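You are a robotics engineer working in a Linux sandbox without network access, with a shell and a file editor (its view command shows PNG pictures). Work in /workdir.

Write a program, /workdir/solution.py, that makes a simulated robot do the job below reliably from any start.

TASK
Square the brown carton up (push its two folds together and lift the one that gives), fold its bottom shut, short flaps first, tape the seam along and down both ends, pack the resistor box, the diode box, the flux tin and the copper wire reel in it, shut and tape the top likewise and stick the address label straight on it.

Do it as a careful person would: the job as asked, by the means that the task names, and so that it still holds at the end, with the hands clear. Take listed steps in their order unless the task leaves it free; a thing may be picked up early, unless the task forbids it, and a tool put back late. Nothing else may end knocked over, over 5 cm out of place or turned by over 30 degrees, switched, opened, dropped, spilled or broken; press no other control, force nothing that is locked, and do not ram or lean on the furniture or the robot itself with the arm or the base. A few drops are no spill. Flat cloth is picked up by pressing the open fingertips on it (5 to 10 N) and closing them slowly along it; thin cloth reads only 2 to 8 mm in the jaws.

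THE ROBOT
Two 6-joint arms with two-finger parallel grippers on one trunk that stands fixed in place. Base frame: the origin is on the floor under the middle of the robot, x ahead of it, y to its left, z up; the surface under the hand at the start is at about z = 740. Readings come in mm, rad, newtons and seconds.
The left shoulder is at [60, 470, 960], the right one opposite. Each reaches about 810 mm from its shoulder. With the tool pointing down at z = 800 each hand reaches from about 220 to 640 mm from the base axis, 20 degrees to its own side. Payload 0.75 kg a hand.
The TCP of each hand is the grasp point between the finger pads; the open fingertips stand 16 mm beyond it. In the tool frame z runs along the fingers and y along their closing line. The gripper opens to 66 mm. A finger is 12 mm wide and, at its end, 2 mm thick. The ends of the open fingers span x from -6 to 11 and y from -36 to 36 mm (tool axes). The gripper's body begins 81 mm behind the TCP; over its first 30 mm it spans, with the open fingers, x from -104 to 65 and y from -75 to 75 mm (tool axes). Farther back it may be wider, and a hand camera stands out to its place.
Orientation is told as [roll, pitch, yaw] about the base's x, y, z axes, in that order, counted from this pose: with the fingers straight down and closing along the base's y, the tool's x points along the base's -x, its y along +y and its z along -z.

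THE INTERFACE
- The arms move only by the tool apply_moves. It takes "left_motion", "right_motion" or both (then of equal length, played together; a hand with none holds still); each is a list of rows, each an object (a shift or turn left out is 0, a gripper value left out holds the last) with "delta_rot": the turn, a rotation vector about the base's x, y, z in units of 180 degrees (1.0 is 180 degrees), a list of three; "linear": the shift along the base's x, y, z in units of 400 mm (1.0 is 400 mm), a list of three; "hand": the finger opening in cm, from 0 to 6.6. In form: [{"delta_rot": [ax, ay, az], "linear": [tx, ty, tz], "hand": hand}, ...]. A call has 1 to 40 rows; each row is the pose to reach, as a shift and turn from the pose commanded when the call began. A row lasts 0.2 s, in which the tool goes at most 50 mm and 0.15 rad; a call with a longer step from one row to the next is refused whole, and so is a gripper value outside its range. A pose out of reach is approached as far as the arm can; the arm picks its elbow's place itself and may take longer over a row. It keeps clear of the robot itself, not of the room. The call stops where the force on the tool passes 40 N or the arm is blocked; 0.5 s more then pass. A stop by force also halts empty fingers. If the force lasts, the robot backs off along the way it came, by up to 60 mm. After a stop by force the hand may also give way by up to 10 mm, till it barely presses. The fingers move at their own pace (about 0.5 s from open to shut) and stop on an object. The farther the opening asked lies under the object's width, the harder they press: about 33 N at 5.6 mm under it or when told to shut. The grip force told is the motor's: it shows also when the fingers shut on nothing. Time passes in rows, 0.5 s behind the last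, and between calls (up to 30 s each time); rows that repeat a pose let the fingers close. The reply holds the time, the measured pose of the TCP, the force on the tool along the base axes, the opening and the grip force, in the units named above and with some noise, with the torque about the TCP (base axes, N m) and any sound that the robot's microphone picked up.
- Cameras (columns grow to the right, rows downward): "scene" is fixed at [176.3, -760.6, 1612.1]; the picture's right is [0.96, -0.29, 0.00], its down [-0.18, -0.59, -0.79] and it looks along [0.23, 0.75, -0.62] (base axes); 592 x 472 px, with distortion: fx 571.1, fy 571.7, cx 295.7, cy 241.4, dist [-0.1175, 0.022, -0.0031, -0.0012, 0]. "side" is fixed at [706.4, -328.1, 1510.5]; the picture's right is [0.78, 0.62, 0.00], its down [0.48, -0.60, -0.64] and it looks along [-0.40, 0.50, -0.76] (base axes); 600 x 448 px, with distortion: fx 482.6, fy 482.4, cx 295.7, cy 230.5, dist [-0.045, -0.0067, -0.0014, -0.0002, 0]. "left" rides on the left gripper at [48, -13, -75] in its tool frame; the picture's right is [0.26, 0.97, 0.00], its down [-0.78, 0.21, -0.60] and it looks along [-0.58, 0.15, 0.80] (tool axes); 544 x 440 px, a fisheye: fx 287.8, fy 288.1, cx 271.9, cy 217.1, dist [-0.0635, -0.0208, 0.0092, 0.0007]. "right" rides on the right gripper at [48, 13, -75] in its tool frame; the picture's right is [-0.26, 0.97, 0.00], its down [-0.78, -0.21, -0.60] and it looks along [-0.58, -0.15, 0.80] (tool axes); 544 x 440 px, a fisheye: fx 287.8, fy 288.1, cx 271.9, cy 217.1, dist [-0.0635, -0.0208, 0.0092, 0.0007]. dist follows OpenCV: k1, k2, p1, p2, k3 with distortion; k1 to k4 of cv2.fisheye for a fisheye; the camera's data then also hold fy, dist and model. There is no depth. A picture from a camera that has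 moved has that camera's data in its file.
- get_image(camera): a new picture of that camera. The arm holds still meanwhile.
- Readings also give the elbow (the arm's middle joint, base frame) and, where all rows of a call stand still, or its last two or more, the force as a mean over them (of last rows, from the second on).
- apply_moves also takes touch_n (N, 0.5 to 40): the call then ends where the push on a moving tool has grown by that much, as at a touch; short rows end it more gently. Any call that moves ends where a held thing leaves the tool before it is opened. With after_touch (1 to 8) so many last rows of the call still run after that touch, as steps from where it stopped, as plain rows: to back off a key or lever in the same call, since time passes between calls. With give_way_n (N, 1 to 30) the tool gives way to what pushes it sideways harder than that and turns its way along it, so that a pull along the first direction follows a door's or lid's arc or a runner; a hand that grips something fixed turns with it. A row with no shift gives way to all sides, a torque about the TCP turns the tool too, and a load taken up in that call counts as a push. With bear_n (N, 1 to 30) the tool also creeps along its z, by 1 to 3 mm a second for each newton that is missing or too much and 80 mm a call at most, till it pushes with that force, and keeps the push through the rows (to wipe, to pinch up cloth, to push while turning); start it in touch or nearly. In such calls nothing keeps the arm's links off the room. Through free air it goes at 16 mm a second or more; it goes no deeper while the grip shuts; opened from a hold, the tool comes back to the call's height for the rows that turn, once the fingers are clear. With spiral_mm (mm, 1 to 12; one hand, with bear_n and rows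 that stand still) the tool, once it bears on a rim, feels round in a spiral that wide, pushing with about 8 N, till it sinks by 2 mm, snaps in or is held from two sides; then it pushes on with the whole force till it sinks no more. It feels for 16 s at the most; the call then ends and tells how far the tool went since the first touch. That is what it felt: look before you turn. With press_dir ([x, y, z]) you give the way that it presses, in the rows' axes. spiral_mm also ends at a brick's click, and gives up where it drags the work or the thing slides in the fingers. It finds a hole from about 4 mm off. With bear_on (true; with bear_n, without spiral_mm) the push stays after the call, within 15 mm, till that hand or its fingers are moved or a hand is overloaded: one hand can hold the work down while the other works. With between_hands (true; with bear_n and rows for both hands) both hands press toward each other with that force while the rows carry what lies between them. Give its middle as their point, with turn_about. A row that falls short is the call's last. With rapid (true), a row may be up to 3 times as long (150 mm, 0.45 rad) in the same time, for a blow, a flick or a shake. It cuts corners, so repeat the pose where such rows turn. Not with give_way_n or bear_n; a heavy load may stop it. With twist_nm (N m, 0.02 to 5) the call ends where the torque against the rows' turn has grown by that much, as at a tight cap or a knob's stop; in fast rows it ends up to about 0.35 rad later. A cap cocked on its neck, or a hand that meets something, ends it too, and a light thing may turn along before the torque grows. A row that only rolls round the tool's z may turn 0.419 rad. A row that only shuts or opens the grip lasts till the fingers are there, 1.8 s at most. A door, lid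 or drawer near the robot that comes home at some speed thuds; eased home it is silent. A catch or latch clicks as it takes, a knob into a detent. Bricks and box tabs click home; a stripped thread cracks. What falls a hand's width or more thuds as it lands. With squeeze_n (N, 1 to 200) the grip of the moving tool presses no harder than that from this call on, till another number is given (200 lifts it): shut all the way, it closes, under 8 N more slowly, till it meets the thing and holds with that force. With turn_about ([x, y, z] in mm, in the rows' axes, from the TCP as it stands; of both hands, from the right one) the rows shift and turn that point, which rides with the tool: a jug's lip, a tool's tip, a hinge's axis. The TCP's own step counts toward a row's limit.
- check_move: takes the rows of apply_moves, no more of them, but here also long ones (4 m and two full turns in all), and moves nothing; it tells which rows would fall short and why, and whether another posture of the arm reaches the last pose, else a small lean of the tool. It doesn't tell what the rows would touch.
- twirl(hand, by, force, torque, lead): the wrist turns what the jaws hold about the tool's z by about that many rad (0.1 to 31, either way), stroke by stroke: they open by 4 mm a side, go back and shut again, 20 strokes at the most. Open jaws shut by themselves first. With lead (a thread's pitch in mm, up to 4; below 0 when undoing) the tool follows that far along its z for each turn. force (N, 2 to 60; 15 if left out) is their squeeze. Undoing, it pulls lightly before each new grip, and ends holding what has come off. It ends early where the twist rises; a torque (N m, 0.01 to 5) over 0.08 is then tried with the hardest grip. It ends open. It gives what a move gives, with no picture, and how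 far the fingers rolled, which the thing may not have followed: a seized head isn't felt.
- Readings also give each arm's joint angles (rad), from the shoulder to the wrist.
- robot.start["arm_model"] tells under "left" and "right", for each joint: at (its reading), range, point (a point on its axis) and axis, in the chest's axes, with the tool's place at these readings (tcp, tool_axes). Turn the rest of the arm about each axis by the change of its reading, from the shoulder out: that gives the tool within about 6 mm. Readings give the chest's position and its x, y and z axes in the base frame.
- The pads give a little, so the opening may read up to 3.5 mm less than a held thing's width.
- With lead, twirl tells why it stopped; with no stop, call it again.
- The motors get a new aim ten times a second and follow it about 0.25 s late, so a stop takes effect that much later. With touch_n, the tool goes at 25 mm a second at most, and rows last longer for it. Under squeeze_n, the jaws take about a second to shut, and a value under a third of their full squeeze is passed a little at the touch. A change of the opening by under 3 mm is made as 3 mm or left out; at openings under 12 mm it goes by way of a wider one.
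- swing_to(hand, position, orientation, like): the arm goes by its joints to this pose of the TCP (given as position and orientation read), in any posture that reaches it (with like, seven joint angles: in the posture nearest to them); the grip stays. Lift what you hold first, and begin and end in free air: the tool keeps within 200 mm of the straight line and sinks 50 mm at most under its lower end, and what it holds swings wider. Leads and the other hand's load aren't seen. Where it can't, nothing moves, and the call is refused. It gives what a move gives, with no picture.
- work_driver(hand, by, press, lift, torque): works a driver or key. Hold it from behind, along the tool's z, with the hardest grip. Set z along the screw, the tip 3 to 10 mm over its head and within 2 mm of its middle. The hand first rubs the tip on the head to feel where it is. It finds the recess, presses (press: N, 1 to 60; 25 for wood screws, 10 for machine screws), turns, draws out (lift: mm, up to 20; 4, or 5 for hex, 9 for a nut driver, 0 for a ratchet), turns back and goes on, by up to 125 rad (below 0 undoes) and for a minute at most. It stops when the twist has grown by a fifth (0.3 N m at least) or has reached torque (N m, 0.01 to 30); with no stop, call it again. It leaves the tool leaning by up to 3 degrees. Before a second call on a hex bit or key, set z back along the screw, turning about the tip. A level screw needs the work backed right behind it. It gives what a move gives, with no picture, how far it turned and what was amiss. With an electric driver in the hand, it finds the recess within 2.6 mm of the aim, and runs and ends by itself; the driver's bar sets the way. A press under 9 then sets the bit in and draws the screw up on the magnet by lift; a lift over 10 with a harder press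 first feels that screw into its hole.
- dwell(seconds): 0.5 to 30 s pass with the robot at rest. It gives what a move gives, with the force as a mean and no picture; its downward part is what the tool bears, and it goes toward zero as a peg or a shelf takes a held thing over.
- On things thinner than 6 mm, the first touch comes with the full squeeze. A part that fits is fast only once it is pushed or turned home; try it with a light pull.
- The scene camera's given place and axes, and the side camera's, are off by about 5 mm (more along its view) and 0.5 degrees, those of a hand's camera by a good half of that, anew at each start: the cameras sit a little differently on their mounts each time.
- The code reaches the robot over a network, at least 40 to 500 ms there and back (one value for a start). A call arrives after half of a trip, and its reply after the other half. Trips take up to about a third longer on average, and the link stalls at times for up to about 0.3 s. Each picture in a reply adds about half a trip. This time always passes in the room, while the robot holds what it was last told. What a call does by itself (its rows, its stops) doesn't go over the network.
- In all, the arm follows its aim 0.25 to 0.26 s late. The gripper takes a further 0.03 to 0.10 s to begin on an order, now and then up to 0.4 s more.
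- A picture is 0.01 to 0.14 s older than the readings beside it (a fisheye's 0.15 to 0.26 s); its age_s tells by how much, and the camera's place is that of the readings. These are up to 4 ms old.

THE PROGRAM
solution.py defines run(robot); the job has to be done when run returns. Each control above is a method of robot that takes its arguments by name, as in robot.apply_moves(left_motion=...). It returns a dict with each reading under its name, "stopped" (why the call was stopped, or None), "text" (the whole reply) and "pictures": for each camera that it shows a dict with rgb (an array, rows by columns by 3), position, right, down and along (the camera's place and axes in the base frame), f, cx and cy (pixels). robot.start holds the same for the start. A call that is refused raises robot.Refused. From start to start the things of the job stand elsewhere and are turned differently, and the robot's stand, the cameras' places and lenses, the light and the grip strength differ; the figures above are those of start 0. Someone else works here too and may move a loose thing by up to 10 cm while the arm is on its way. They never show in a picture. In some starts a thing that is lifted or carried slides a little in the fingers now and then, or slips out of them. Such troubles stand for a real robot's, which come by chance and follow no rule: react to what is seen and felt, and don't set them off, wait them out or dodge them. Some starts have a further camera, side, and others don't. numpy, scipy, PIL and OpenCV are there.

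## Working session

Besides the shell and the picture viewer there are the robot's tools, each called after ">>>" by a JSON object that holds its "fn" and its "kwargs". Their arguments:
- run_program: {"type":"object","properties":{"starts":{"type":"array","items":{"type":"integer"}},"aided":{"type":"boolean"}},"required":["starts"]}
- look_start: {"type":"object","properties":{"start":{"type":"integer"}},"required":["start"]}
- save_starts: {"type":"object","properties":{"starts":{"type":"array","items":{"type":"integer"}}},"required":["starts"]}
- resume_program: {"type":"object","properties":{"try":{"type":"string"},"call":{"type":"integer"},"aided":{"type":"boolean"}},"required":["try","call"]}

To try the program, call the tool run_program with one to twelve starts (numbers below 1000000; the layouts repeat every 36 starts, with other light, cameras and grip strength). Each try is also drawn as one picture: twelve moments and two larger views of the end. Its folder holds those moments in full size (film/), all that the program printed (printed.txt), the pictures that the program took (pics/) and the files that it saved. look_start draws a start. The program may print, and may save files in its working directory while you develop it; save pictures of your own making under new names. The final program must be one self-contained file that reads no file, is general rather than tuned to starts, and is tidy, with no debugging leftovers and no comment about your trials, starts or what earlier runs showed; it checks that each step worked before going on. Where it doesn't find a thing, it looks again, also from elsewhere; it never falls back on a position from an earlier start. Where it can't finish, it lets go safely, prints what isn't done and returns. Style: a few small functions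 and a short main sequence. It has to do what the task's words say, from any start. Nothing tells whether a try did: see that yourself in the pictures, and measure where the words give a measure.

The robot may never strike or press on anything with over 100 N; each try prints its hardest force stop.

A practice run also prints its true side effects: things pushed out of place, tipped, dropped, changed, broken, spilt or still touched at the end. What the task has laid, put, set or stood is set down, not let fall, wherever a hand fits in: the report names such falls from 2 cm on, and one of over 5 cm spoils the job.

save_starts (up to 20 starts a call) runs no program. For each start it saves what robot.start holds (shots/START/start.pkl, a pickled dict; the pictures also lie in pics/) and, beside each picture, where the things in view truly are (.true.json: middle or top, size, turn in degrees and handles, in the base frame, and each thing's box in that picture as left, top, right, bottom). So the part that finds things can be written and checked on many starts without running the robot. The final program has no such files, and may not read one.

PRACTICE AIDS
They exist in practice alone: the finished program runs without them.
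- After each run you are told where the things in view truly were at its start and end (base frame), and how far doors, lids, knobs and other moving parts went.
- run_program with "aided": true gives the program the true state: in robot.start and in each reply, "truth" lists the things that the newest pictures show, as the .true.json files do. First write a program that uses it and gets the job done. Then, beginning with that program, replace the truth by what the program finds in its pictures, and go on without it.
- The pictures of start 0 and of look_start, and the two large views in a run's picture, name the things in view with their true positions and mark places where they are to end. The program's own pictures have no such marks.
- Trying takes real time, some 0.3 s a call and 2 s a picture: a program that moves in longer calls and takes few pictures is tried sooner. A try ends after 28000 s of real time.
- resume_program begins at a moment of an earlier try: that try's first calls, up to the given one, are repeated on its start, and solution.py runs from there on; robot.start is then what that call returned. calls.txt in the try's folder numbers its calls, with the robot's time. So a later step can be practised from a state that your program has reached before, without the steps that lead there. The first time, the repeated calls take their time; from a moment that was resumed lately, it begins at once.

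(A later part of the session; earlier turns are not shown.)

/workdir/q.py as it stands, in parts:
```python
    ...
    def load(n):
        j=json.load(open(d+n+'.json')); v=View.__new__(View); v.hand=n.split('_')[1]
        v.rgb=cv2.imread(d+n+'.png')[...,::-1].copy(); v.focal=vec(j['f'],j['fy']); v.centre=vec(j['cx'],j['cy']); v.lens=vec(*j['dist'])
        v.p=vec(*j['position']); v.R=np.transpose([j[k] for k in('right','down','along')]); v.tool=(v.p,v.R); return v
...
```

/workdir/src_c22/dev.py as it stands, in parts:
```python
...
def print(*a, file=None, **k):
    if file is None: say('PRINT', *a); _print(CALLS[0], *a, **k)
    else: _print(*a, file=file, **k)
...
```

>>> {"fn": "run_program", "kwargs": {"starts": [4156,4146,4162,4163,4164,4165,4166,4167,4168,4169,4170,4171]}}

```text
start 4156: the program ran to its end; ended at 1677 s after 823 calls; force stops 0; side effects: none; picture: runs/152_start4156/film.png
truly, at the start (base frame, mm): resistor box middle [337.0, 94.0, 755.0], turned -112.0 degrees; brown carton inside top [427.0, 410.0, 818.0], turned -100.0 degrees; diode box middle [450.0, 80.0, 754.0], turned 122.0 degrees; flux tin middle [446.0, -62.0, 753.0], turned 159.0 degrees; copper wire reel middle [327.0, -61.0, 756.0], turned -68.0 degrees; address label middle [561.0, -16.0, 815.0], turned -116.0 degrees; brown carton left bottom flap middle [393.0, 451.0, 748.0], turned to 0.0 degrees (shut 90.0, open 0.0); brown carton front bottom flap middle [383.0, 417.0, 742.0], turned to 0.0 degrees (shut 90.0, open 0.0); brown carton back bottom flap middle [357.0, 270.0, 751.0], turned to 0.0 degrees (shut 90.0, open 0.0); brown carton left wall middle [477.0, 436.0, 748.0], turned to 2.0 degrees (shut 90.0, open 0.0); brown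 carton right bottom flap middle [355.0, 235.0, 744.0], turned to -0.0 degrees (shut 90.0, open 0.0); brown carton back wall middle [445.0, 254.0, 751.0], turned to 178.0 degrees (shut 90.0, open 0.0); red tape gun middle [445.0, 603.0, 769.0], turned -1.0 degrees; brown carton right wall middle [438.0, 219.0, 744.0], turned to 2.0 degrees (shut 90.0, open 0.0); brown carton left top flap middle [561.0, 422.0, 748.0], turned to 0.0 degrees (shut 90.0, open 0.0); brown carton front top flap middle [558.0, 386.0, 742.0], turned to 0.0 degrees (shut 90.0, open 0.0)
truly, at the end (base frame, mm): brown carton middle [422.0, 124.0, 792.0], turned -146.0 degrees; resistor box middle [371.0, 145.0, 761.0], turned -53.0 degrees; brown carton inside top [379.0, 188.0, 748.0], turned -146.0 degrees; diode box middle [420.0, 170.0, 760.0], turned 125.0 degrees; flux tin middle [318.0, 197.0, 760.0], turned -50.0 degrees; copper wire reel middle [366.0, 233.0, 762.0], turned 177.0 degrees; address label middle [397.0, 158.0, 845.0], turned -56.0 degrees; green banana plug middle [298.0, -175.0, 746.0], turned 90.0 degrees; red banana plug middle [360.0, -177.0, 746.0], turned 90.0 degrees; brown carton back top flap middle [352.0, 216.0, 843.0], turned to 90.2 degrees (shut 90.0, open 0.0); black banana plug middle [329.0, -142.0, 746.0], turned 90.0 degrees; yellow banana plug middle [422.0, -173.0, 746.0], turned 90.0 degrees; brown carton left top flap middle [438.0, 226.0, 833.0], turned to 98.6 degrees (shut 90.0, open 0.0); blue banana plug middle [391.0, -139.0, 746.0], turned 90.0 degrees; brown carton back wall middle [330.0, 247.0, 792.0], turned to 92.5 degrees (shut 90.0, open 0.0); brown carton front top flap middle [401.0, 156.0, 843.0], turned to 90.6 degrees (shut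 90.0, open 0.0)
truly, parts that move: brown carton left bottom flap turns from 90 (shut) to 0 (open) degrees: 0 at the start, 0 to 165.1 on the way, 89.7 at the end; brown carton front bottom flap turns from 90 (shut) to 0 (open) degrees: 0 at the start, -1.5 to 90.5 on the way, 90 at the end; brown carton back bottom flap turns from 90 (shut) to 0 (open) degrees: 0 at the start, -7.8 to 90.6 on the way, 90 at the end; brown carton left wall turns from 90 (shut) to 0 (open) degrees: 2 at the start, 2 to 135 on the way, 87.5 at the end; brown carton right bottom flap turns from 90 (shut) to 0 (open) degrees: -0 at the start, -0 to 164.7 on the way, 89.7 at the end; brown carton back wall turns from 90 (shut) to 0 (open) degrees: 178 at the start, 45 to 178 on the way, 92.5 at the end; brown carton right wall turns from 90 (shut) to 0 (open) degrees: 2 at the start, 2 to 135 on the way, 87.5 at the end; brown carton left top flap turns from 90 (shut) to 0 (open) degrees: 0 at the start, -6.4 to 164.7 on the way, 98.6 at the end

start 4146: the program ran to its end; ended at 1917 s after 908 calls; force stops 0; side effects: none; picture: runs/152_start4146/film.png
truly, at the start (base frame, mm): resistor box middle [318.0, 26.0, 755.0], turned 92.0 degrees; brown carton inside top [477.0, 347.0, 818.0], turned -119.0 degrees; diode box middle [444.0, 30.0, 754.0], turned -112.0 degrees; flux tin middle [475.0, -75.0, 753.0], turned 89.0 degrees; copper wire reel middle [330.0, -96.0, 756.0], turned -98.0 degrees; address label middle [556.0, 4.0, 815.0], turned -93.0 degrees; brown carton back bottom flap middle [366.0, 237.0, 751.0], turned to 0.0 degrees (shut 90.0, open 0.0); black banana plug middle [329.0, -192.0, 746.0], turned 90.0 degrees; brown carton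 right wall middle [426.0, 163.0, 744.0], turned to 2.0 degrees (shut 90.0, open 0.0); brown carton right bottom flap middle [352.0, 205.0, 744.0], turned to -0.0 degrees (shut 90.0, open 0.0); brown carton front bottom flap middle [439.0, 368.0, 742.0], turned to 0.0 degrees (shut 90.0, open 0.0); blue banana plug middle [391.0, -189.0, 746.0], turned 90.0 degrees; brown carton left bottom flap middle [459.0, 397.0, 748.0], turned to 0.0 degrees (shut 90.0, open 0.0); green banana plug middle [298.0, -225.0, 746.0], turned 90.0 degrees; brown carton back wall middle [444.0, 194.0, 751.0], turned to 178.0 degrees (shut 90.0, open 0.0); red banana plug middle [360.0, -227.0, 746.0], turned 90.0 degrees
truly, at the end (base frame, mm): brown carton middle [426.0, 127.0, 792.0], turned -145.0 degrees; resistor box middle [374.0, 148.0, 761.0], turned 126.0 degrees; brown carton inside top [383.0, 190.0, 748.0], turned -145.0 degrees; diode box middle [428.0, 172.0, 760.0], turned -53.0 degrees; flux tin middle [318.0, 201.0, 760.0], turned -128.0 degrees; copper wire reel middle [372.0, 231.0, 762.0], turned 54.0 degrees; address label middle [398.0, 166.0, 845.0], turned -55.0 degrees; green banana plug middle [298.0, -225.0, 746.0], turned 90.0 degrees; red banana plug middle [360.0, -227.0, 746.0], turned 90.0 degrees; black banana plug middle [329.0, -192.0, 746.0], turned 90.0 degrees; blue banana plug middle [391.0, -189.0, 746.0], turned 90.0 degrees; yellow banana plug middle [422.0, -223.0, 746.0], turned 90.0 degrees; brown carton back top flap middle [355.0, 218.0, 843.0], turned to 90.1 degrees (shut 90.0, open 0.0); brown carton left top flap middle [442.0, 229.0, 836.0], turned to 94.4 degrees (shut 90.0, open 0.0); brown carton back wall middle [334.0, 249.0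, 792.0], turned to 92.5 degrees (shut 90.0, open 0.0); red tape gun middle [426.0, 543.0, 769.0], turned 5.0 degrees
truly, parts that move: brown carton back bottom flap turns from 90 (shut) to 0 (open) degrees: 0 at the start, -5.8 to 90.5 on the way, 90 at the end; brown carton right wall turns from 90 (shut) to 0 (open) degrees: 2 at the start, 2 to 135 on the way, 87.5 at the end; brown carton right bottom flap turns from 90 (shut) to 0 (open) degrees: -0 at the start, -0 to 159.6 on the way, 89.7 at the end; brown carton front bottom flap turns from 90 (shut) to 0 (open) degrees: 0 at the start, -1.2 to 90.5 on the way, 90 at the end; brown carton left bottom flap turns from 90 (shut) to 0 (open) degrees: 0 at the start, 0 to 163 on the way, 89.7 at the end; brown carton back wall turns from 90 (shut) to 0 (open) degrees: 178 at the start, 45 to 178 on the way, 92.5 at the end; brown carton back top flap turns from 90 (shut) to 0 (open) degrees: 0 at the start, -93.6 to 90.5 on the way, 90.1 at the end; brown carton right top flap turns from 90 (shut) to 0 (open) degrees: -0 at the start, -0 to 161.4 on the way, 94.6 at the end
pack the goods: it is not in the fingers

start 4162: the program ran to its end; ended at 1596 s after 850 calls; force stops 0; side effects: none; picture: runs/152_start4162/film.png
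truly, at the start (base frame, mm): resistor box middle [287.0, 18.0, 755.0], turned -78.0 degrees; brown carton inside top [395.0, 345.0, 818.0], turned -90.0 degrees; diode box middle [409.0, 29.0, 754.0], turned -115.0 degrees; flux tin middle [416.0, -98.0, 753.0], turned -76.0 degrees; copper wire reel middle [320.0, -96.0, 756.0], turned -90.0 degrees; address label middle [545.0, -25.0, 815.0], turned -90.0 degrees; brown carton left bottom flap middle [355.0, 380.0, 748.0], turned to 0.0 degrees (shut 90.0, open 0.0); brown carton front bottom flap middle [351.0, 345.0, 742.0], turned to 0.0 degrees (shut 90.0, open 0.0); brown carton left wall middle [440.0, 380.0, 748.0], turned to 2.0 degrees (shut 90.0, open 0.0); brown carton right bottom flap middle [355.0, 160.0, 744.0], turned to -0.0 degrees (shut 90.0, open 0.0); brown carton back bottom flap middle [351.0, 195.0, 751.0], turned to 0.0 degrees (shut 90.0, open 0.0); brown carton right wall middle [440.0, 160.0, 744.0], turned to 2.0 degrees (shut 90.0, open 0.0); brown carton left top flap middle [525.0, 380.0, 748.0], turned to 0.0 degrees (shut 90.0, open 0.0); brown carton back wall middle [440.0, 195.0, 751.0], turned to 178.0 degrees (shut 90.0, open 0.0); label feeder middle [571.0, -25.0, 777.0], turned -90.0 degrees; brown carton front top flap middle [529.0, 345.0, 742.0], turned to 0.0 degrees (shut 90.0, open 0.0)
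truly, at the end (base frame, mm): brown carton middle [421.0, 120.0, 792.0], turned -147.0 degrees; resistor box middle [371.0, 140.0, 761.0], turned -57.0 degrees; brown carton inside top [379.0, 184.0, 748.0], turned -147.0 degrees; diode box middle [425.0, 167.0, 760.0], turned -55.0 degrees; flux tin middle [324.0, 200.0, 760.0], turned 114.0 degrees; copper wire reel middle [370.0, 227.0, 762.0], turned 142.0 degrees; address label middle [396.0, 157.0, 845.0], turned -57.0 degrees; green banana plug middle [298.0, -225.0, 746.0], turned 90.0 degrees; red banana plug middle [360.0, -227.0, 746.0], turned 90.0 degrees; black banana plug middle [329.0, -192.0, 746.0], turned 90.0 degrees; brown carton back top flap middle [353.0, 213.0, 843.0], turned to 90.2 degrees (shut 90.0, open 0.0); blue banana plug middle [391.0, -189.0, 746.0], turned 90.0 degrees; yellow banana plug middle [422.0, -223.0, 746.0], turned 90.0 degrees; brown carton left top flap middle [439.0, 222.0, 838.0], turned to 92.3 degrees (shut 90.0, open 0.0); brown carton back wall middle [332.0, 245.0, 792.0], turned to 92.6 degrees (shut 90.0, open 0.0); red tape gun middle [445.0, 550.0, 769.0], turned 1.0 degrees
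truly, parts that move: brown carton left bottom flap turns from 90 (shut) to 0 (open) degrees: 0 at the start, 0 to 163.2 on the way, 89.7 at the end; brown carton front bottom flap turns from 90 (shut) to 0 (open) degrees: 0 at the start, -1.5 to 90.5 on the way, 90 at the end; brown carton left wall turns from 90 (shut) to 0 (open) degrees: 2 at the start, 2 to 135 on the way, 87.4 at the end; brown carton right bottom flap turns from 90 (shut) to 0 (open) degrees: -0 at the start, -0 to 163.8 on the way, 89.7 at the end; brown carton back bottom flap turns from 90 (shut) to 0 (open) degrees: 0 at the start, -7.4 to 90.5 on the way, 90 at the end; brown carton right wall turns from 90 (shut) to 0 (open) degrees: 2 at the start, 2 to 135 on the way, 87.4 at the end; brown carton left top flap turns from 90 (shut) to 0 (open) degrees: 0 at the start, -5.7 to 157.3 on the way, 92.3 at the end; brown carton back wall turns from 90 (shut) to 0 (open) degrees: 178 at the start, 45 to 178 on the way, 92.6 at the end

start 4163: the program ran to its end; ended at 1729 s after 913 calls; force stops 0; side effects: none; picture: runs/152_start4163/film.png
truly, at the start (base frame, mm): resistor box middle [306.0, 105.0, 755.0], turned -119.0 degrees; brown carton inside top [478.0, 312.0, 818.0], turned -79.0 degrees; diode box middle [409.0, 62.0, 754.0], turned 116.0 degrees; flux tin middle [431.0, -81.0, 753.0], turned -70.0 degrees; copper wire reel middle [317.0, -64.0, 756.0], turned -94.0 degrees; address label middle [538.0, -31.0, 815.0], turned -120.0 degrees; brown carton left bottom flap middle [432.0, 339.0, 748.0], turned to 0.0 degrees (shut 90.0, open 0.0); brown carton front bottom flap middle [434.0, 304.0, 742.0], turned to 0.0 degrees (shut 90.0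, open 0.0); brown carton left wall middle [515.0, 355.0, 748.0], turned to 2.0 degrees (shut 90.0, open 0.0); black banana plug middle [329.0, -191.0, 746.0], turned 90.0 degrees; brown carton left top flap middle [599.0, 371.0, 748.0], turned to 0.0 degrees (shut 90.0, open 0.0); blue banana plug middle [391.0, -188.0, 746.0], turned 90.0 degrees; brown carton front top flap middle [609.0, 337.0, 742.0], turned to 0.0 degrees (shut 90.0, open 0.0); brown carton back bottom flap middle [462.0, 157.0, 751.0], turned to 0.0 degrees (shut 90.0, open 0.0); green banana plug middle [298.0, -224.0, 746.0], turned 90.0 degrees; red tape gun middle [466.0, 557.0, 769.0], turned -1.0 degrees
truly, at the end (base frame, mm): brown carton middle [418.0, 123.0, 792.0], turned -146.0 degrees; resistor box middle [367.0, 144.0, 761.0], turned -51.0 degrees; brown carton inside top [376.0, 187.0, 748.0], turned -146.0 degrees; diode box middle [417.0, 165.0, 760.0], turned -55.0 degrees; flux tin middle [320.0, 197.0, 760.0], turned 82.0 degrees; copper wire reel middle [364.0, 226.0, 761.0], turned 136.0 degrees; address label middle [394.0, 155.0, 845.0], turned -56.0 degrees; green banana plug middle [298.0, -224.0, 746.0], turned 90.0 degrees; red banana plug middle [360.0, -226.0, 746.0], turned 90.0 degrees; black banana plug middle [329.0, -191.0, 746.0], turned 90.0 degrees; brown carton back top flap middle [349.0, 215.0, 843.0], turned to 90.2 degrees (shut 90.0, open 0.0); blue banana plug middle [391.0, -188.0, 746.0], turned 90.0 degrees; yellow banana plug middle [422.0, -222.0, 746.0], turned 90.0 degrees; brown carton left top flap middle [435.0, 225.0, 833.0], turned to 98.9 degrees (shut 90.0, open 0.0); brown carton back wall middle [327.0, 247.0, 792.0], turned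 to 92.6 degrees (shut 90.0, open 0.0); brown carton left wall middle [466.0, 248.0, 792.0], turned to 87.4 degrees (shut 90.0, open 0.0)
truly, parts that move: brown carton left bottom flap turns from 90 (shut) to 0 (open) degrees: 0 at the start, 0 to 162.4 on the way, 89.7 at the end; brown carton front bottom flap turns from 90 (shut) to 0 (open) degrees: 0 at the start, -1.5 to 90.5 on the way, 90 at the end; brown carton left wall turns from 90 (shut) to 0 (open) degrees: 2 at the start, 2 to 135 on the way, 87.4 at the end; brown carton left top flap turns from 90 (shut) to 0 (open) degrees: 0 at the start, -9.1 to 168.7 on the way, 98.9 at the end; brown carton front top flap turns from 90 (shut) to 0 (open) degrees: 0 at the start, -102 to 90.6 on the way, 90.6 at the end; brown carton back bottom flap turns from 90 (shut) to 0 (open) degrees: 0 at the start, -8.4 to 90.6 on the way, 90 at the end; brown carton right bottom flap turns from 90 (shut) to 0 (open) degrees: -0 at the start, -0 to 169.4 on the way, 89.7 at the end; brown carton back wall turns from 90 (shut) to 0 (open) degrees: 178 at the start, 45 to 178 on the way, 92.6 at the end

start 4164: the program ran to its end; ended at 1849 s after 917 calls; force stops 0; side effects: none; picture: runs/152_start4164/film.png
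truly, at the start (base frame, mm): resistor box middle [359.0, 74.0, 755.0], turned -103.0 degrees; brown carton inside top [445.0, 395.0, 818.0], turned -90.0 degrees; diode box middle [467.0, 33.0, 754.0], turned -85.0 degrees; flux tin middle [447.0, -55.0, 753.0], turned 159.0 degrees; copper wire reel middle [333.0, -67.0, 756.0], turned -12.0 degrees; address label middle [558.0, 74.0, 815.0], turned -93.0 degrees; brown carton left bottom flap middle [405.0, 430.0, 748.0], turned to 0.0 degrees (shut 90.0, open 0.0); brown carton front bottom flap middle [401.0, 395.0, 742.0], turned to 0.0 degrees (shut 90.0, open 0.0); brown carton left wall middle [490.0, 430.0, 748.0], turned to 2.0 degrees (shut 90.0, open 0.0); brown carton back bottom flap middle [401.0, 245.0, 751.0], turned to 0.0 degrees (shut 90.0, open 0.0); red tape gun middle [491.0, 591.0, 769.0], turned 1.0 degrees; brown carton back wall middle [490.0, 245.0, 751.0], turned to 178.0 degrees (shut 90.0, open 0.0); brown carton left top flap middle [575.0, 430.0, 748.0], turned to 0.0 degrees (shut 90.0, open 0.0); brown carton right bottom flap middle [405.0, 210.0, 744.0], turned to -0.0 degrees (shut 90.0, open 0.0); brown carton front top flap middle [579.0, 395.0, 742.0], turned to 0.0 degrees (shut 90.0, open 0.0); brown carton right wall middle [490.0, 210.0, 744.0], turned to 2.0 degrees (shut 90.0, open 0.0)
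truly, at the end (base frame, mm): brown carton middle [421.0, 119.0, 792.0], turned -148.0 degrees; resistor box middle [372.0, 141.0, 761.0], turned -56.0 degrees; brown carton inside top [380.0, 184.0, 748.0], turned -148.0 degrees; diode box middle [424.0, 163.0, 760.0], turned 125.0 degrees; flux tin middle [320.0, 196.0, 760.0], turned -14.0 degrees; copper wire reel middle [371.0, 227.0, 762.0], turned -159.0 degrees; address label middle [393.0, 155.0, 845.0], turned -57.0 degrees; brown carton back top flap middle [354.0, 213.0, 843.0], turned to 90.1 degrees (shut 90.0, open 0.0); green banana plug middle [348.0, -175.0, 746.0], turned 90.0 degrees; brown carton left top flap middle [440.0, 220.0, 836.0], turned to 95.1 degrees (shut 90.0, open 0.0); red banana plug middle [410.0, -177.0, 746.0], turned 90.0 degrees; brown carton back wall middle [334.0, 245.0, 792.0], turned to 92.5 degrees (shut 90.0, open 0.0); black banana plug middle [379.0, -142.0, 746.0], turned 90.0 degrees; blue banana plug middle [441.0, -139.0, 746.0], turned 90.0 degrees; yellow banana plug middle [472.0, -173.0, 746.0], turned 90.0 degrees; brown carton front top flap middle [401.0, 151.0, 843.0], turned to 90.5 degrees (shut 90.0, open 0.0)
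truly, parts that move: brown carton left bottom flap turns from 90 (shut) to 0 (open) degrees: 0 at the start, 0 to 163.2 on the way, 89.7 at the end; brown carton front bottom flap turns from 90 (shut) to 0 (open) degrees: 0 at the start, -1.5 to 90.5 on the way, 90 at the end; brown carton left wall turns from 90 (shut) to 0 (open) degrees: 2 at the start, 2 to 135 on the way, 87.4 at the end; brown carton back bottom flap turns from 90 (shut) to 0 (open) degrees: 0 at the start, -7.5 to 90.6 on the way, 90 at the end; brown carton back wall turns from 90 (shut) to 0 (open) degrees: 178 at the start, 45 to 178 on the way, 92.5 at the end; brown carton left top flap turns from 90 (shut) to 0 (open) degrees: 0 at the start, -7.7 to 163.4 on the way, 95.1 at the end; brown carton right bottom flap turns from 90 (shut) to 0 (open) degrees: -0 at the start, -0 to 163.8 on the way, 89.7 at the end; brown carton front top flap turns from 90 (shut) to 0 (open) degrees: 0 at the start, -95.4 to 90.5 on the way, 90.5 at the end
square the carton up: a fingertip slides over its fold

start 4165: the program ran to its end; ended at 2080 s after 903 calls; force stops 0; side effects: none; picture: runs/152_start4165/film.png
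truly, at the start (base frame, mm): resistor box middle [315.0, 19.0, 755.0], turned -76.0 degrees; brown carton inside top [373.0, 317.0, 818.0], turned -59.0 degrees; diode box middle [421.0, 21.0, 754.0], turned 30.0 degrees; flux tin middle [412.0, -70.0, 753.0], turned -144.0 degrees; copper wire reel middle [297.0, -85.0, 756.0], turned 110.0 degrees; address label middle [561.0, 2.0, 815.0], turned -98.0 degrees; brown carton left wall middle [393.0, 371.0, 748.0], turned to 2.0 degrees (shut 90.0, open 0.0); brown carton left bottom flap middle [320.0, 326.0, 748.0], turned to 0.0 degrees (shut 90.0, open 0.0); brown carton left top flap middle [465.0, 415.0, 748.0], turned to 0.0 degrees (shut 90.0, open 0.0); brown carton front bottom flap middle [335.0, 294.0, 742.0], turned to 0.0 degrees (shut 90.0, open 0.0); brown carton front top flap middle [487.0, 387.0, 742.0], turned to 0.0 degrees (shut 90.0, open 0.0); red tape gun middle [462.0, 549.0, 769.0], turned -3.0 degrees; blue banana plug middle [391.0, -189.0, 746.0], turned 90.0 degrees; black banana plug middle [329.0, -192.0, 746.0], turned 90.0 degrees; brown carton back bottom flap middle [413.0, 166.0, 751.0], turned to 0.0 degrees (shut 90.0, open 0.0); label feeder middle [587.0, -2.0, 777.0], turned -98.0 degrees
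truly, at the end (base frame, mm): brown carton middle [421.0, 120.0, 792.0], turned -146.0 degrees; resistor box middle [369.0, 141.0, 761.0], turned -53.0 degrees; brown carton inside top [378.0, 184.0, 748.0], turned -146.0 degrees; diode box middle [422.0, 166.0, 760.0], turned 126.0 degrees; flux tin middle [314.0, 191.0, 760.0], turned 47.0 degrees; copper wire reel middle [367.0, 226.0, 762.0], turned -4.0 degrees; address label middle [395.0, 153.0, 845.0], turned -56.0 degrees; green banana plug middle [298.0, -225.0, 746.0], turned 90.0 degrees; red banana plug middle [360.0, -227.0, 746.0], turned 90.0 degrees; black banana plug middle [329.0, -192.0, 746.0], turned 90.0 degrees; blue banana plug middle [391.0, -189.0, 746.0], turned 90.0 degrees; yellow banana plug middle [422.0, -223.0, 746.0], turned 90.0 degrees; brown carton back top flap middle [351.0, 212.0, 843.0], turned to 90.3 degrees (shut 90.0, open 0.0); brown carton left top flap middle [438.0, 222.0, 835.0], turned to 97.0 degrees (shut 90.0, open 0.0); brown carton back wall middle [330.0, 244.0, 792.0], turned to 92.5 degrees (shut 90.0, open 0.0); brown carton left wall middle [468.0, 244.0, 792.0], turned to 87.5 degrees (shut 90.0, open 0.0)
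truly, parts that move: brown carton left wall turns from 90 (shut) to 0 (open) degrees: 2 at the start, 2 to 135 on the way, 87.5 at the end; brown carton left bottom flap turns from 90 (shut) to 0 (open) degrees: 0 at the start, 0 to 169.4 on the way, 89.7 at the end; brown carton left top flap turns from 90 (shut) to 0 (open) degrees: 0 at the start, -9 to 165.1 on the way, 97 at the end; brown carton front bottom flap turns from 90 (shut) to 0 (open) degrees: 0 at the start, -1.5 to 90.6 on the way, 90 at the end; brown carton front top flap turns from 90 (shut) to 0 (open) degrees: 0 at the start, -94.6 to 90.5 on the way, 90.5 at the end; brown carton back bottom flap turns from 90 (shut) to 0 (open) degrees: 0 at the start, -7.7 to 90.6 on the way, 90 at the end; brown carton back wall turns from 90 (shut) to 0 (open) degrees: 178 at the start, 45 to 178 on the way, 92.5 at the end; brown carton right bottom flap turns from 90 (shut) to 0 (open) degrees: -0 at the start, -0 to 165.4 on the way, 89.7 at the end
pack the goods: it has been moved to where this hand cannot take it

start 4166: the program ran to its end; ended at 2130 s after 882 calls; force stops 0; side effects: none; picture: runs/152_start4166/film.png
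truly, at the start (base frame, mm): resistor box middle [296.0, 47.0, 755.0], turned -65.0 degrees; brown carton inside top [386.0, 373.0, 818.0], turned -86.0 degrees; diode box middle [401.0, 43.0, 754.0], turned 1.0 degrees; flux tin middle [446.0, -40.0, 753.0], turned 83.0 degrees; copper wire reel middle [353.0, -50.0, 756.0], turned 106.0 degrees; address label middle [530.0, -24.0, 815.0], turned -88.0 degrees; brown carton left bottom flap middle [343.0, 405.0, 748.0], turned to 0.0 degrees (shut 90.0, open 0.0); brown carton front bottom flap middle [342.0, 370.0, 742.0], turned to 0.0 degrees (shut 90.0, open 0.0); brown carton left wall middle [428.0, 411.0, 748.0], turned to 2.0 degrees (shut 90.0, open 0.0); brown carton back bottom flap middle [352.0, 220.0, 751.0], turned to 0.0 degrees (shut 90.0, open 0.0); wiring chart middle [688.0, -340.0, 894.0], turned -90.0 degrees; brown carton back wall middle [441.0, 226.0, 751.0], turned to 178.0 degrees (shut 90.0, open 0.0); brown carton right bottom flap middle [358.0, 185.0, 744.0], turned to -0.0 degrees (shut 90.0, open 0.0); brown carton left top flap middle [513.0, 416.0, 748.0], turned to 0.0 degrees (shut 90.0, open 0.0); brown carton front top flap middle [519.0, 382.0, 742.0], turned to 0.0 degrees (shut 90.0, open 0.0); red tape gun middle [460.0, 586.0, 769.0], turned -1.0 degrees
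truly, at the end (base frame, mm): brown carton middle [425.0, 118.0, 792.0], turned -146.0 degrees; resistor box middle [374.0, 139.0, 761.0], turned -53.0 degrees; brown carton inside top [383.0, 182.0, 748.0], turned -146.0 degrees; diode box middle [427.0, 161.0, 760.0], turned -55.0 degrees; flux tin middle [326.0, 194.0, 760.0], turned -148.0 degrees; copper wire reel middle [371.0, 222.0, 762.0], turned -142.0 degrees; address label middle [398.0, 150.0, 845.0], turned -57.0 degrees; green banana plug middle [298.0, -174.0, 746.0], turned 90.0 degrees; red banana plug middle [360.0, -176.0, 746.0], turned 90.0 degrees; brown carton back top flap middle [356.0, 210.0, 843.0], turned to 90.2 degrees (shut 90.0, open 0.0); black banana plug middle [329.0, -141.0, 746.0], turned 90.0 degrees; yellow banana plug middle [422.0, -172.0, 746.0], turned 90.0 degrees; brown carton left top flap middle [442.0, 220.0, 832.0], turned to 100.3 degrees (shut 90.0, open 0.0); brown carton back wall middle [334.0, 242.0, 792.0], turned to 92.6 degrees (shut 90.0, open 0.0); blue banana plug middle [391.0, -138.0, 746.0], turned 90.0 degrees; brown carton front top flap middle [404.0, 150.0, 843.0], turned to 90.6 degrees (shut 90.0, open 0.0)
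truly, parts that move: brown carton left bottom flap turns from 90 (shut) to 0 (open) degrees: 0 at the start, 0 to 172 on the way, 89.7 at the end; brown carton front bottom flap turns from 90 (shut) to 0 (open) degrees: 0 at the start, -3.9 to 90.6 on the way, 90 at the end; brown carton left wall turns from 90 (shut) to 0 (open) degrees: 2 at the start, 2 to 135 on the way, 87.4 at the end; brown carton back bottom flap turns from 90 (shut) to 0 (open) degrees: 0 at the start, -7.6 to 90.7 on the way, 90 at the end; brown carton back wall turns from 90 (shut) to 0 (open) degrees: 178 at the start, 45 to 178 on the way, 92.6 at the end; brown carton right bottom flap turns from 90 (shut) to 0 (open) degrees: -0 at the start, -0 to 172 on the way, 89.7 at the end; brown carton left top flap turns from 90 (shut) to 0 (open) degrees: 0 at the start, -8.4 to 171.1 on the way, 100.3 at the end; brown carton front top flap turns from 90 (shut) to 0 (open) degrees: 0 at the start, -96.7 to 90.6 on the way, 90.6 at the end
move the resistor box out of the way: it is not where it was put

start 4167: the program ran to its end; ended at 1602 s after 782 calls; force stops 0; side effects: none; picture: runs/152_start4167/film.png
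truly, at the start (base frame, mm): resistor box middle [334.0, 86.0, 755.0], turned -73.0 degrees; brown carton inside top [496.0, 320.0, 818.0], turned -85.0 degrees; diode box middle [425.0, 26.0, 754.0], turned -120.0 degrees; flux tin middle [442.0, -86.0, 753.0], turned 62.0 degrees; copper wire reel middle [322.0, -114.0, 756.0], turned -93.0 degrees; address label middle [555.0, -63.0, 815.0], turned -88.0 degrees; brown carton left bottom flap middle [452.0, 351.0, 748.0], turned to 0.0 degrees (shut 90.0, open 0.0); brown carton front bottom flap middle [451.0, 316.0, 742.0], turned to 0.0 degrees (shut 90.0, open 0.0); brown carton left wall middle [537.0, 359.0, 748.0], turned to 2.0 degrees (shut 90.0, open 0.0); brown carton back bottom flap middle [465.0, 167.0, 751.0], turned to 0.0 degrees (shut 90.0, open 0.0); red tape gun middle [437.0, 543.0, 769.0], turned -3.0 degrees; black banana plug middle [329.0, -192.0, 746.0], turned 90.0 degrees; blue banana plug middle [391.0, -189.0, 746.0], turned 90.0 degrees; green banana plug middle [298.0, -225.0, 746.0], turned 90.0 degrees; red banana plug middle [360.0, -227.0, 746.0], turned 90.0 degrees; brown carton back wall middle [554.0, 175.0, 751.0], turned to 178.0 degrees (shut 90.0, open 0.0)
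truly, at the end (base frame, mm): brown carton middle [420.0, 120.0, 792.0], turned -146.0 degrees; resistor box middle [369.0, 141.0, 761.0], turned -53.0 degrees; diode box middle [420.0, 167.0, 760.0], turned -54.0 degrees; flux tin middle [319.0, 193.0, 760.0], turned -124.0 degrees; copper wire reel middle [365.0, 231.0, 762.0], turned 121.0 degrees; address label middle [394.0, 152.0, 845.0], turned -56.0 degrees; green banana plug middle [298.0, -225.0, 746.0], turned 90.0 degrees; red banana plug middle [360.0, -227.0, 746.0], turned 90.0 degrees; black banana plug middle [329.0, -192.0, 746.0], turned 90.0 degrees; blue banana plug middle [391.0, -189.0, 746.0], turned 90.0 degrees; brown carton back top flap middle [350.0, 212.0, 843.0], turned to 90.3 degrees (shut 90.0, open 0.0); yellow banana plug middle [422.0, -223.0, 746.0], turned 90.0 degrees; brown carton left top flap middle [437.0, 222.0, 835.0], turned to 95.5 degrees (shut 90.0, open 0.0); brown carton back wall middle [329.0, 244.0, 792.0], turned to 92.6 degrees (shut 90.0, open 0.0); red tape gun middle [439.0, 545.0, 769.0], turned -4.0 degrees; brown carton left wall middle [467.0, 244.0, 792.0], turned to 87.4 degrees (shut 90.0, open 0.0)
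truly, parts that move: brown carton left bottom flap turns from 90 (shut) to 0 (open) degrees: 0 at the start, 0 to 163.4 on the way, 89.7 at the end; brown carton front bottom flap turns from 90 (shut) to 0 (open) degrees: 0 at the start, -1.5 to 90.5 on the way, 90 at the end; brown carton left wall turns from 90 (shut) to 0 (open) degrees: 2 at the start, 2 to 135 on the way, 87.4 at the end; brown carton back bottom flap turns from 90 (shut) to 0 (open) degrees: 0 at the start, -6.1 to 90.6 on the way, 90 at the end; brown carton back wall turns from 90 (shut) to 0 (open) degrees: 178 at the start, 45 to 178 on the way, 92.6 at the end; brown carton right wall turns from 90 (shut) to 0 (open) degrees: 2 at the start, 2 to 135 on the way, 87.4 at the end; brown carton right top flap turns from 90 (shut) to 0 (open) degrees: -0 at the start, -0 to 163.6 on the way, 97.7 at the end; brown carton right bottom flap turns from 90 (shut) to 0 (open) degrees: -0 at the start, -0 to 163.5 on the way, 89.7 at the end

start 4168: the program ran to its end; ended at 475 s after 224 calls; force stops 0; side effects: none; picture: runs/152_start4168/film.png
truly, at the start (base frame, mm): resistor box middle [319.0, -6.0, 755.0], turned -98.0 degrees; brown carton inside top [459.0, 326.0, 818.0], turned -114.0 degrees; diode box middle [448.0, 4.0, 754.0], turned -107.0 degrees; flux tin middle [433.0, -108.0, 753.0], turned 84.0 degrees; copper wire reel middle [314.0, -115.0, 756.0], turned -93.0 degrees; address label middle [549.0, -24.0, 815.0], turned -100.0 degrees; brown carton back bottom flap middle [358.0, 207.0, 751.0], turned to 0.0 degrees (shut 90.0, open 0.0); brown carton front bottom flap middle [418.0, 344.0, 742.0], turned to 0.0 degrees (shut 90.0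, open 0.0); brown carton left bottom flap middle [436.0, 375.0, 748.0], turned to 0.0 degrees (shut 90.0, open 0.0); brown carton right bottom flap middle [348.0, 173.0, 744.0], turned to -0.0 degrees (shut 90.0, open 0.0); brown carton back wall middle [440.0, 171.0, 751.0], turned to 178.0 degrees (shut 90.0, open 0.0); blue banana plug middle [391.0, -189.0, 746.0], turned 90.0 degrees; black banana plug middle [329.0, -192.0, 746.0], turned 90.0 degrees; brown carton left wall middle [514.0, 341.0, 748.0], turned to 2.0 degrees (shut 90.0, open 0.0); label feeder middle [575.0, -28.0, 777.0], turned -100.0 degrees; brown carton right wall middle [426.0, 139.0, 744.0], turned to 2.0 degrees (shut 90.0, open 0.0)
truly, at the end (base frame, mm): resistor box middle [361.0, -62.0, 755.0], turned -29.0 degrees; brown carton inside top [459.0, 326.0, 818.0], turned -114.0 degrees; diode box middle [423.0, 10.0, 762.0], turned -100.0 degrees; flux tin middle [433.0, -108.0, 753.0], turned 84.0 degrees; copper wire reel middle [314.0, -115.0, 756.0], turned -93.0 degrees; address label middle [549.0, -24.0, 815.0], turned -100.0 degrees; black banana plug middle [329.0, -192.0, 746.0], turned 90.0 degrees; blue banana plug middle [391.0, -189.0, 746.0], turned 90.0 degrees; green banana plug middle [298.0, -225.0, 746.0], turned 90.0 degrees; brown carton back wall middle [440.0, 171.0, 751.0], turned to 178.0 degrees (shut 90.0, open 0.0); red banana plug middle [360.0, -227.0, 746.0], turned 90.0 degrees; brown carton left wall middle [514.0, 341.0, 748.0], turned to 2.0 degrees (shut 90.0, open 0.0); brown carton back bottom flap middle [358.0, 207.0, 751.0], turned to 0.0 degrees (shut 90.0, open 0.0); brown carton front bottom flap middle [418.0, 344.0, 742.0], turned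 to 0.0 degrees (shut 90.0, open 0.0); brown carton left bottom flap middle [436.0, 375.0, 748.0], turned to 0.0 degrees (shut 90.0, open 0.0); yellow banana plug middle [422.0, -223.0, 746.0], turned 90.0 degrees
truly, parts that move: brown carton back bottom flap turns from 90 (shut) to 0 (open) degrees: 0 at the start, 0 to 0 on the way, 0 at the end; brown carton front bottom flap turns from 90 (shut) to 0 (open) degrees: 0 at the start, 0 to 0 on the way, 0 at the end; brown carton left bottom flap turns from 90 (shut) to 0 (open) degrees: 0 at the start, 0 to 0 on the way, 0 at the end; brown carton right bottom flap turns from 90 (shut) to 0 (open) degrees: -0 at the start, -0 to -0 on the way, -0 at the end; brown carton back wall turns from 90 (shut) to 0 (open) degrees: 178 at the start, 178 to 178 on the way, 178 at the end; brown carton left wall turns from 90 (shut) to 0 (open) degrees: 2 at the start, 2 to 2 on the way, 2 at the end; brown carton right wall turns from 90 (shut) to 0 (open) degrees: 2 at the start, 2 to 2 on the way, 2 at the end; brown carton back top flap turns from 90 (shut) to 0 (open) degrees: 0 at the start, 0 to 0 on the way, 0 at the end
move the diode box out of the way: the diode box is not to be seen
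move the diode box out of the way: the diode box is not to be seen
move the diode box out of the way: the diode box is not to be seen
move the diode box out of the way: the diode box is not to be seen
Not done: move the diode box out of the way, and all that comes after it.

start 4169: the program ran to its end; ended at 1630 s after 798 calls; force stops 0; side effects: none; picture: runs/152_start4169/film.png
truly, at the start (base frame, mm): resistor box middle [361.0, 56.0, 755.0], turned -94.0 degrees; brown carton inside top [401.0, 371.0, 818.0], turned -95.0 degrees; diode box middle [473.0, 37.0, 754.0], turned 172.0 degrees; flux tin middle [427.0, -40.0, 753.0], turned -179.0 degrees; copper wire reel middle [340.0, -59.0, 756.0], turned 142.0 degrees; address label middle [586.0, 70.0, 815.0], turned -88.0 degrees; brown carton left bottom flap middle [364.0, 409.0, 748.0], turned to 0.0 degrees (shut 90.0, open 0.0); brown carton front bottom flap middle [357.0, 375.0, 742.0], turned to 0.0 degrees (shut 90.0, open 0.0); brown carton left wall middle [449.0, 401.0, 748.0], turned to 2.0 degrees (shut 90.0, open 0.0); brown carton left top flap middle [534.0, 394.0, 748.0], turned to 0.0 degrees (shut 90.0, open 0.0); brown carton back bottom flap middle [343.0, 226.0, 751.0], turned to 0.0 degrees (shut 90.0, open 0.0); brown carton front top flap middle [534.0, 358.0, 742.0], turned to 0.0 degrees (shut 90.0, open 0.0); brown carton back wall middle [432.0, 217.0, 751.0], turned to 178.0 degrees (shut 90.0, open 0.0); red tape gun middle [495.0, 602.0, 769.0], turned -1.0 degrees; brown carton right wall middle [428.0, 182.0, 744.0], turned to 2.0 degrees (shut 90.0, open 0.0); brown carton back top flap middle [520.0, 209.0, 751.0], turned to 0.0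 degrees (shut 90.0, open 0.0)
truly, at the end (base frame, mm): brown carton middle [419.0, 123.0, 792.0], turned -147.0 degrees; resistor box middle [367.0, 145.0, 761.0], turned -55.0 degrees; brown carton inside top [377.0, 187.0, 748.0], turned -147.0 degrees; diode box middle [415.0, 167.0, 760.0], turned 124.0 degrees; flux tin middle [321.0, 204.0, 760.0], turned 27.0 degrees; copper wire reel middle [367.0, 232.0, 762.0], turned -104.0 degrees; address label middle [395.0, 155.0, 845.0], turned -57.0 degrees; green banana plug middle [348.0, -175.0, 746.0], turned 90.0 degrees; brown carton back top flap middle [350.0, 216.0, 843.0], turned to 90.4 degrees (shut 90.0, open 0.0); red banana plug middle [410.0, -177.0, 746.0], turned 90.0 degrees; black banana plug middle [379.0, -142.0, 746.0], turned 90.0 degrees; brown carton left top flap middle [437.0, 225.0, 834.0], turned to 98.0 degrees (shut 90.0, open 0.0); brown carton back wall middle [329.0, 248.0, 792.0], turned to 92.5 degrees (shut 90.0, open 0.0); blue banana plug middle [441.0, -139.0, 746.0], turned 90.0 degrees; yellow banana plug middle [472.0, -173.0, 746.0], turned 90.0 degrees; brown carton left wall middle [468.0, 247.0, 792.0], turned to 87.5 degrees (shut 90.0, open 0.0)
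truly, parts that move: brown carton left bottom flap turns from 90 (shut) to 0 (open) degrees: 0 at the start, 0 to 163.9 on the way, 89.7 at the end; brown carton front bottom flap turns from 90 (shut) to 0 (open) degrees: 0 at the start, -1.5 to 90.5 on the way, 90 at the end; brown carton left wall turns from 90 (shut) to 0 (open) degrees: 2 at the start, 2 to 135 on the way, 87.5 at the end; brown carton left top flap turns from 90 (shut) to 0 (open) degrees: 0 at the start, -7.3 to 164 on the way, 98 at the end; brown carton back bottom flap turns from 90 (shut) to 0 (open) degrees: 0 at the start, -7.8 to 90.6 on the way, 90 at the end; brown carton front top flap turns from 90 (shut) to 0 (open) degrees: 0 at the start, -94.4 to 90.5 on the way, 90.5 at the end; brown carton back wall turns from 90 (shut) to 0 (open) degrees: 178 at the start, 45 to 178 on the way, 92.5 at the end; brown carton right wall turns from 90 (shut) to 0 (open) degrees: 2 at the start, 2 to 135 on the way, 87.5 at the end

start 4170: the program ran to its end; ended at 1686 s after 805 calls; force stops 0; side effects: none; picture: runs/152_start4170/film.png
truly, at the start (base frame, mm): resistor box middle [329.0, 52.0, 755.0], turned -59.0 degrees; brown carton inside top [404.0, 347.0, 818.0], turned -80.0 degrees; diode box middle [458.0, 30.0, 754.0], turned -137.0 degrees; flux tin middle [467.0, -88.0, 753.0], turned -10.0 degrees; copper wire reel middle [306.0, -117.0, 756.0], turned -105.0 degrees; address label middle [569.0, -45.0, 815.0], turned -95.0 degrees; brown carton left wall middle [442.0, 389.0, 748.0], turned to 2.0 degrees (shut 90.0, open 0.0); brown carton left top flap middle [526.0, 403.0, 748.0], turned to 0.0 degrees (shut 90.0, open 0.0); brown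 carton left bottom flap middle [358.0, 375.0, 748.0], turned to 0.0 degrees (shut 90.0, open 0.0); brown carton front top flap middle [535.0, 369.0, 742.0], turned to 0.0 degrees (shut 90.0, open 0.0); red tape gun middle [431.0, 553.0, 769.0], turned -2.0 degrees; brown carton front bottom flap middle [360.0, 339.0, 742.0], turned to 0.0 degrees (shut 90.0, open 0.0); brown carton back wall middle [473.0, 206.0, 751.0], turned to 178.0 degrees (shut 90.0, open 0.0); brown carton back top flap middle [560.0, 221.0, 751.0], turned to -0.0 degrees (shut 90.0, open 0.0); brown carton back bottom flap middle [385.0, 192.0, 751.0], turned to 0.0 degrees (shut 90.0, open 0.0); carton leaflet middle [707.0, 283.0, 873.0], turned -89.0 degrees
truly, at the end (base frame, mm): brown carton middle [426.0, 120.0, 792.0], turned -147.0 degrees; resistor box middle [375.0, 141.0, 761.0], turned -55.0 degrees; brown carton inside top [384.0, 185.0, 748.0], turned -147.0 degrees; diode box middle [426.0, 162.0, 760.0], turned -56.0 degrees; flux tin middle [324.0, 194.0, 760.0], turned 152.0 degrees; copper wire reel middle [373.0, 232.0, 762.0], turned 110.0 degrees; address label middle [399.0, 156.0, 845.0], turned -56.0 degrees; green banana plug middle [298.0, -225.0, 746.0], turned 90.0 degrees; red banana plug middle [360.0, -227.0, 746.0], turned 90.0 degrees; black banana plug middle [329.0, -192.0, 746.0], turned 90.0 degrees; brown carton back top flap middle [358.0, 214.0, 843.0], turned to 90.2 degrees (shut 90.0, open 0.0); blue banana plug middle [392.0, -189.0, 746.0], turned 94.0 degrees; yellow banana plug middle [422.0, -223.0, 746.0], turned 90.0 degrees; brown carton left top flap middle [445.0, 222.0, 835.0], turned to 96.8 degrees (shut 90.0, open 0.0); brown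 carton back wall middle [337.0, 246.0, 792.0], turned to 92.6 degrees (shut 90.0, open 0.0); red tape gun middle [429.0, 555.0, 769.0], turned -2.0 degrees
truly, parts that move: brown carton left wall turns from 90 (shut) to 0 (open) degrees: 2 at the start, 2 to 135 on the way, 87.4 at the end; brown carton left top flap turns from 90 (shut) to 0 (open) degrees: 0 at the start, -6.5 to 162.4 on the way, 96.8 at the end; brown carton left bottom flap turns from 90 (shut) to 0 (open) degrees: 0 at the start, 0 to 170.4 on the way, 89.7 at the end; brown carton front top flap turns from 90 (shut) to 0 (open) degrees: 0 at the start, -90.9 to 90.5 on the way, 90.5 at the end; brown carton front bottom flap turns from 90 (shut) to 0 (open) degrees: 0 at the start, -3.8 to 90.6 on the way, 90 at the end; brown carton back wall turns from 90 (shut) to 0 (open) degrees: 178 at the start, 45 to 178 on the way, 92.6 at the end; brown carton back top flap turns from 90 (shut) to 0 (open) degrees: -0 at the start, -96.5 to 90.5 on the way, 90.2 at the end; brown carton back bottom flap turns from 90 (shut) to 0 (open) degrees: 0 at the start, -7.6 to 90.6 on the way, 90 at the end

start 4171: the program ran to its end; ended at 1944 s after 922 calls; force stops 0; side effects: none; picture: runs/152_start4171/film.png
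truly, at the start (base frame, mm): resistor box middle [322.0, 62.0, 755.0], turned 128.0 degrees; brown carton inside top [340.0, 382.0, 818.0], turned -100.0 degrees; diode box middle [412.0, 45.0, 754.0], turned -89.0 degrees; flux tin middle [540.0, 206.0, 753.0], turned -61.0 degrees; copper wire reel middle [398.0, -35.0, 756.0], turned 98.0 degrees; address label middle [521.0, 40.0, 815.0], turned -92.0 degrees; brown carton right bottom flap middle [270.0, 206.0, 744.0], turned to -0.0 degrees (shut 90.0, open 0.0); brown carton right wall middle [353.0, 192.0, 744.0], turned to 2.0 degrees (shut 90.0, open 0.0); brown carton back bottom flap middle [272.0, 241.0, 751.0], turned to 0.0 degrees (shut 90.0, open 0.0); brown carton back wall middle [359.0, 226.0, 751.0], turned to 178.0 degrees (shut 90.0, open 0.0); black banana plug middle [329.0, -142.0, 746.0], turned 90.0 degrees; brown carton left bottom flap middle [306.0, 423.0, 748.0], turned to 0.0 degrees (shut 90.0, open 0.0); blue banana plug middle [391.0, -139.0, 746.0], turned 90.0 degrees; brown carton front bottom flap middle [297.0, 389.0, 742.0], turned to 0.0 degrees (shut 90.0, open 0.0); brown carton back top flap middle [447.0, 211.0, 751.0], turned to 0.0 degrees (shut 90.0, open 0.0); green banana plug middle [298.0, -175.0, 746.0], turned 90.0 degrees
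truly, at the end (base frame, mm): brown carton middle [415.0, 124.0, 792.0], turned -146.0 degrees; resistor box middle [367.0, 146.0, 761.0], turned 125.0 degrees; brown carton inside top [373.0, 188.0, 748.0], turned -146.0 degrees; diode box middle [420.0, 172.0, 761.0], turned -54.0 degrees; flux tin middle [313.0, 200.0, 760.0], turned 51.0 degrees; copper wire reel middle [362.0, 232.0, 762.0], turned -154.0 degrees; address label middle [389.0, 158.0, 845.0], turned -55.0 degrees; green banana plug middle [298.0, -175.0, 746.0], turned 90.0 degrees; red banana plug middle [360.0, -177.0, 746.0], turned 90.0 degrees; brown carton back top flap middle [346.0, 217.0, 843.0], turned to 90.1 degrees (shut 90.0, open 0.0); black banana plug middle [329.0, -142.0, 746.0], turned 90.0 degrees; brown carton left top flap middle [433.0, 226.0, 835.0], turned to 96.1 degrees (shut 90.0, open 0.0); yellow banana plug middle [422.0, -173.0, 746.0], turned 90.0 degrees; brown carton back wall middle [325.0, 249.0, 792.0], turned to 92.6 degrees (shut 90.0, open 0.0); blue banana plug middle [391.0, -139.0, 746.0], turned 90.0 degrees; brown carton left wall middle [463.0, 248.0, 792.0], turned to 87.4 degrees (shut 90.0, open 0.0)
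truly, parts that move: brown carton right bottom flap turns from 90 (shut) to 0 (open) degrees: -0 at the start, -0 to 164.5 on the way, 89.7 at the end; brown carton right wall turns from 90 (shut) to 0 (open) degrees: 2 at the start, 2 to 135 on the way, 87.4 at the end; brown carton back bottom flap turns from 90 (shut) to 0 (open) degrees: 0 at the start, -7.3 to 90.6 on the way, 90 at the end; brown carton back wall turns from 90 (shut) to 0 (open) degrees: 178 at the start, 45 to 178 on the way, 92.6 at the end; brown carton left bottom flap turns from 90 (shut) to 0 (open) degrees: 0 at the start, 0 to 164.6 on the way, 89.7 at the end; brown carton front bottom flap turns from 90 (shut) to 0 (open) degrees: 0 at the start, -1.5 to 90.5 on the way, 90 at the end; brown carton back top flap turns from 90 (shut) to 0 (open) degrees: 0 at the start, -97.9 to 90.4 on the way, 90.1 at the end; brown carton left wall turns from 90 (shut) to 0 (open) degrees: 2 at the start, 2 to 135 on the way, 87.4 at the end
```

```bash
cd /workdir && python3 - <<'E'
import glob,json,numpy as np
for f in sorted(glob.glob('runs/152_start4168/pics/*.json'),key=lambda f:int(f.split('/')[-1].split('_')[0]))[4:60]:
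    j=json.load(open(f)); 
    if 'position' in j: print(f.split('/')[-1][:-5],np.array(j['position']).round().astype(int),end=' | ')
E
echo; awk '{print $1":"$2":"substr($4,1,3)}' runs/152_start4168/calls.txt | sed -n 60,135p | tr '\n' ' '; ls runs/152_start4168/film
```

```text
007_right [ 244  -66 1089] | 011_right [404 -60 976] | 015_right [197  59 961] | 018_right [ 359 -108 1008] | 022_right [ 433 -187 1085] | 026_right [196  94 963] | 030_right [ 256 -194 1028] | 036_right [219  81 973] | 040_right [ 192 -189  925] | 045_left [ 283  407 1127] | 049_left [ 275  226 1118] | 053_left [ 504  477 1064] | 057_left [479 111 965] | 061_left [212  -3 972] | 065_left [325 141 968] | 069_left [ 238   45 1083] | 074_left [400 329 958] | 078_left [ 326  520 1049] | 083_left [204 170 979] | 087_left [ 246  522 1190] | 093_left [ 299  488 1086] | 098_left [ 393  417 1151] | 100_right [ 273   15 1055] | 104_right [ 426  -97 1065] | 107_right [ 417 -130 1063] | 112_left [ 356  262 1138] | 114_right [ 333  -65 1108] | 119_left [323  99 940] | 146_left [ 356  262 1135] | 148_right [ 332  -64 1108] | 164_left [ 354  264 1136] | 166_right [ 332  -65 1108] | 171_left [ 300  191 1167] | 173_right [ 352 -166 1113] | 178_left [ 429  324 1165] | 180_right [ 240  -40 1115] | 186_left [ 352  265 1136] | 189_right [ 331  -64 1107] | 191_left [ 351  265 1136] | 193_right [ 332  -64 1107] | 198_left [ 297  192 1174] | 200_right [ 352 -167 1114] | 204_left [ 429  323 1166] | 207_right [ 240  -39 1116] | 213_left [ 354  265 1136] | 215_right [ 331  -62 1106] | 218_left [ 354  265 1137] | 220_right [ 332  -63 1104] | 224_left [ 298  190 1170] | 226_right [ 352 -164 1114] | 231_left [ 430  322 1164] | 233_right [ 240  -40 1116] | 239_left [ 353  265 1135] | 241_right [ 332  -64 1108] | 244_left [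 352  265 1136] | 246_right [ 333  -64 1108] | 
60:129.4:get 61:138.4:app 62:140.7:app 63:141.9:dwe 64:142.2:get 65:147.0:app 66:148.2:dwe 67:148.5:get 68:154.0:swi 69:155.1:swi 70:160.6:app 71:161.8:dwe 72:162.0:get 73:166.0:app 74:169.2:app 75:170.4:dwe 76:170.6:get 77:171.9:dwe 78:172.1:get 79:175.8:app 80:177.0:dwe 81:177.2:get 82:179.1:app 83:180.3:dwe 84:180.5:get 85:183.2:app 86:185.5:app 87:186.7:dwe 88:186.9:get 89:188.3:dwe 90:188.6:get 91:206.3:app 92:208.6:app 93:209.8:dwe 94:210.0:get 95:212.6:app 96:213.8:app 97:214.9:app 98:216.0:app 99:217.1:app 100:218.1:app 101:219.0:app 102:219.9:app 103:221.0:app 104:222.6:app 105:224.3:app 106:227.4:app 107:229.0:app 108:230.1:app 109:231.3:app 110:232.4:app 111:234.5:app 112:236.2:app 113:237.8:app 114:239.1:app 115:242.3:app 116:246.2:app 117:247.5:dwe 118:247.7:get 119:249.0:dwe 120:249.3:get 121:262.4:app 122:265.6:app 123:267.3:app 124:268.5:app 125:269.8:app 126:270.8:app 127:271.7:app 128:272.9:app 129:274.9:app 130:276.4:app 131:279.5:app 132:283.5:app 133:284.7:dwe 134:284.9:get 135:286.3:dwe 00_0s.png
01_30s.png
02_51s.png
03_77s.png
04_102s.png
05_128s.png
06_166s.png
07_206s.png
08_262s.png
09_327s.png
10_388s.png
11_475s.png
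```

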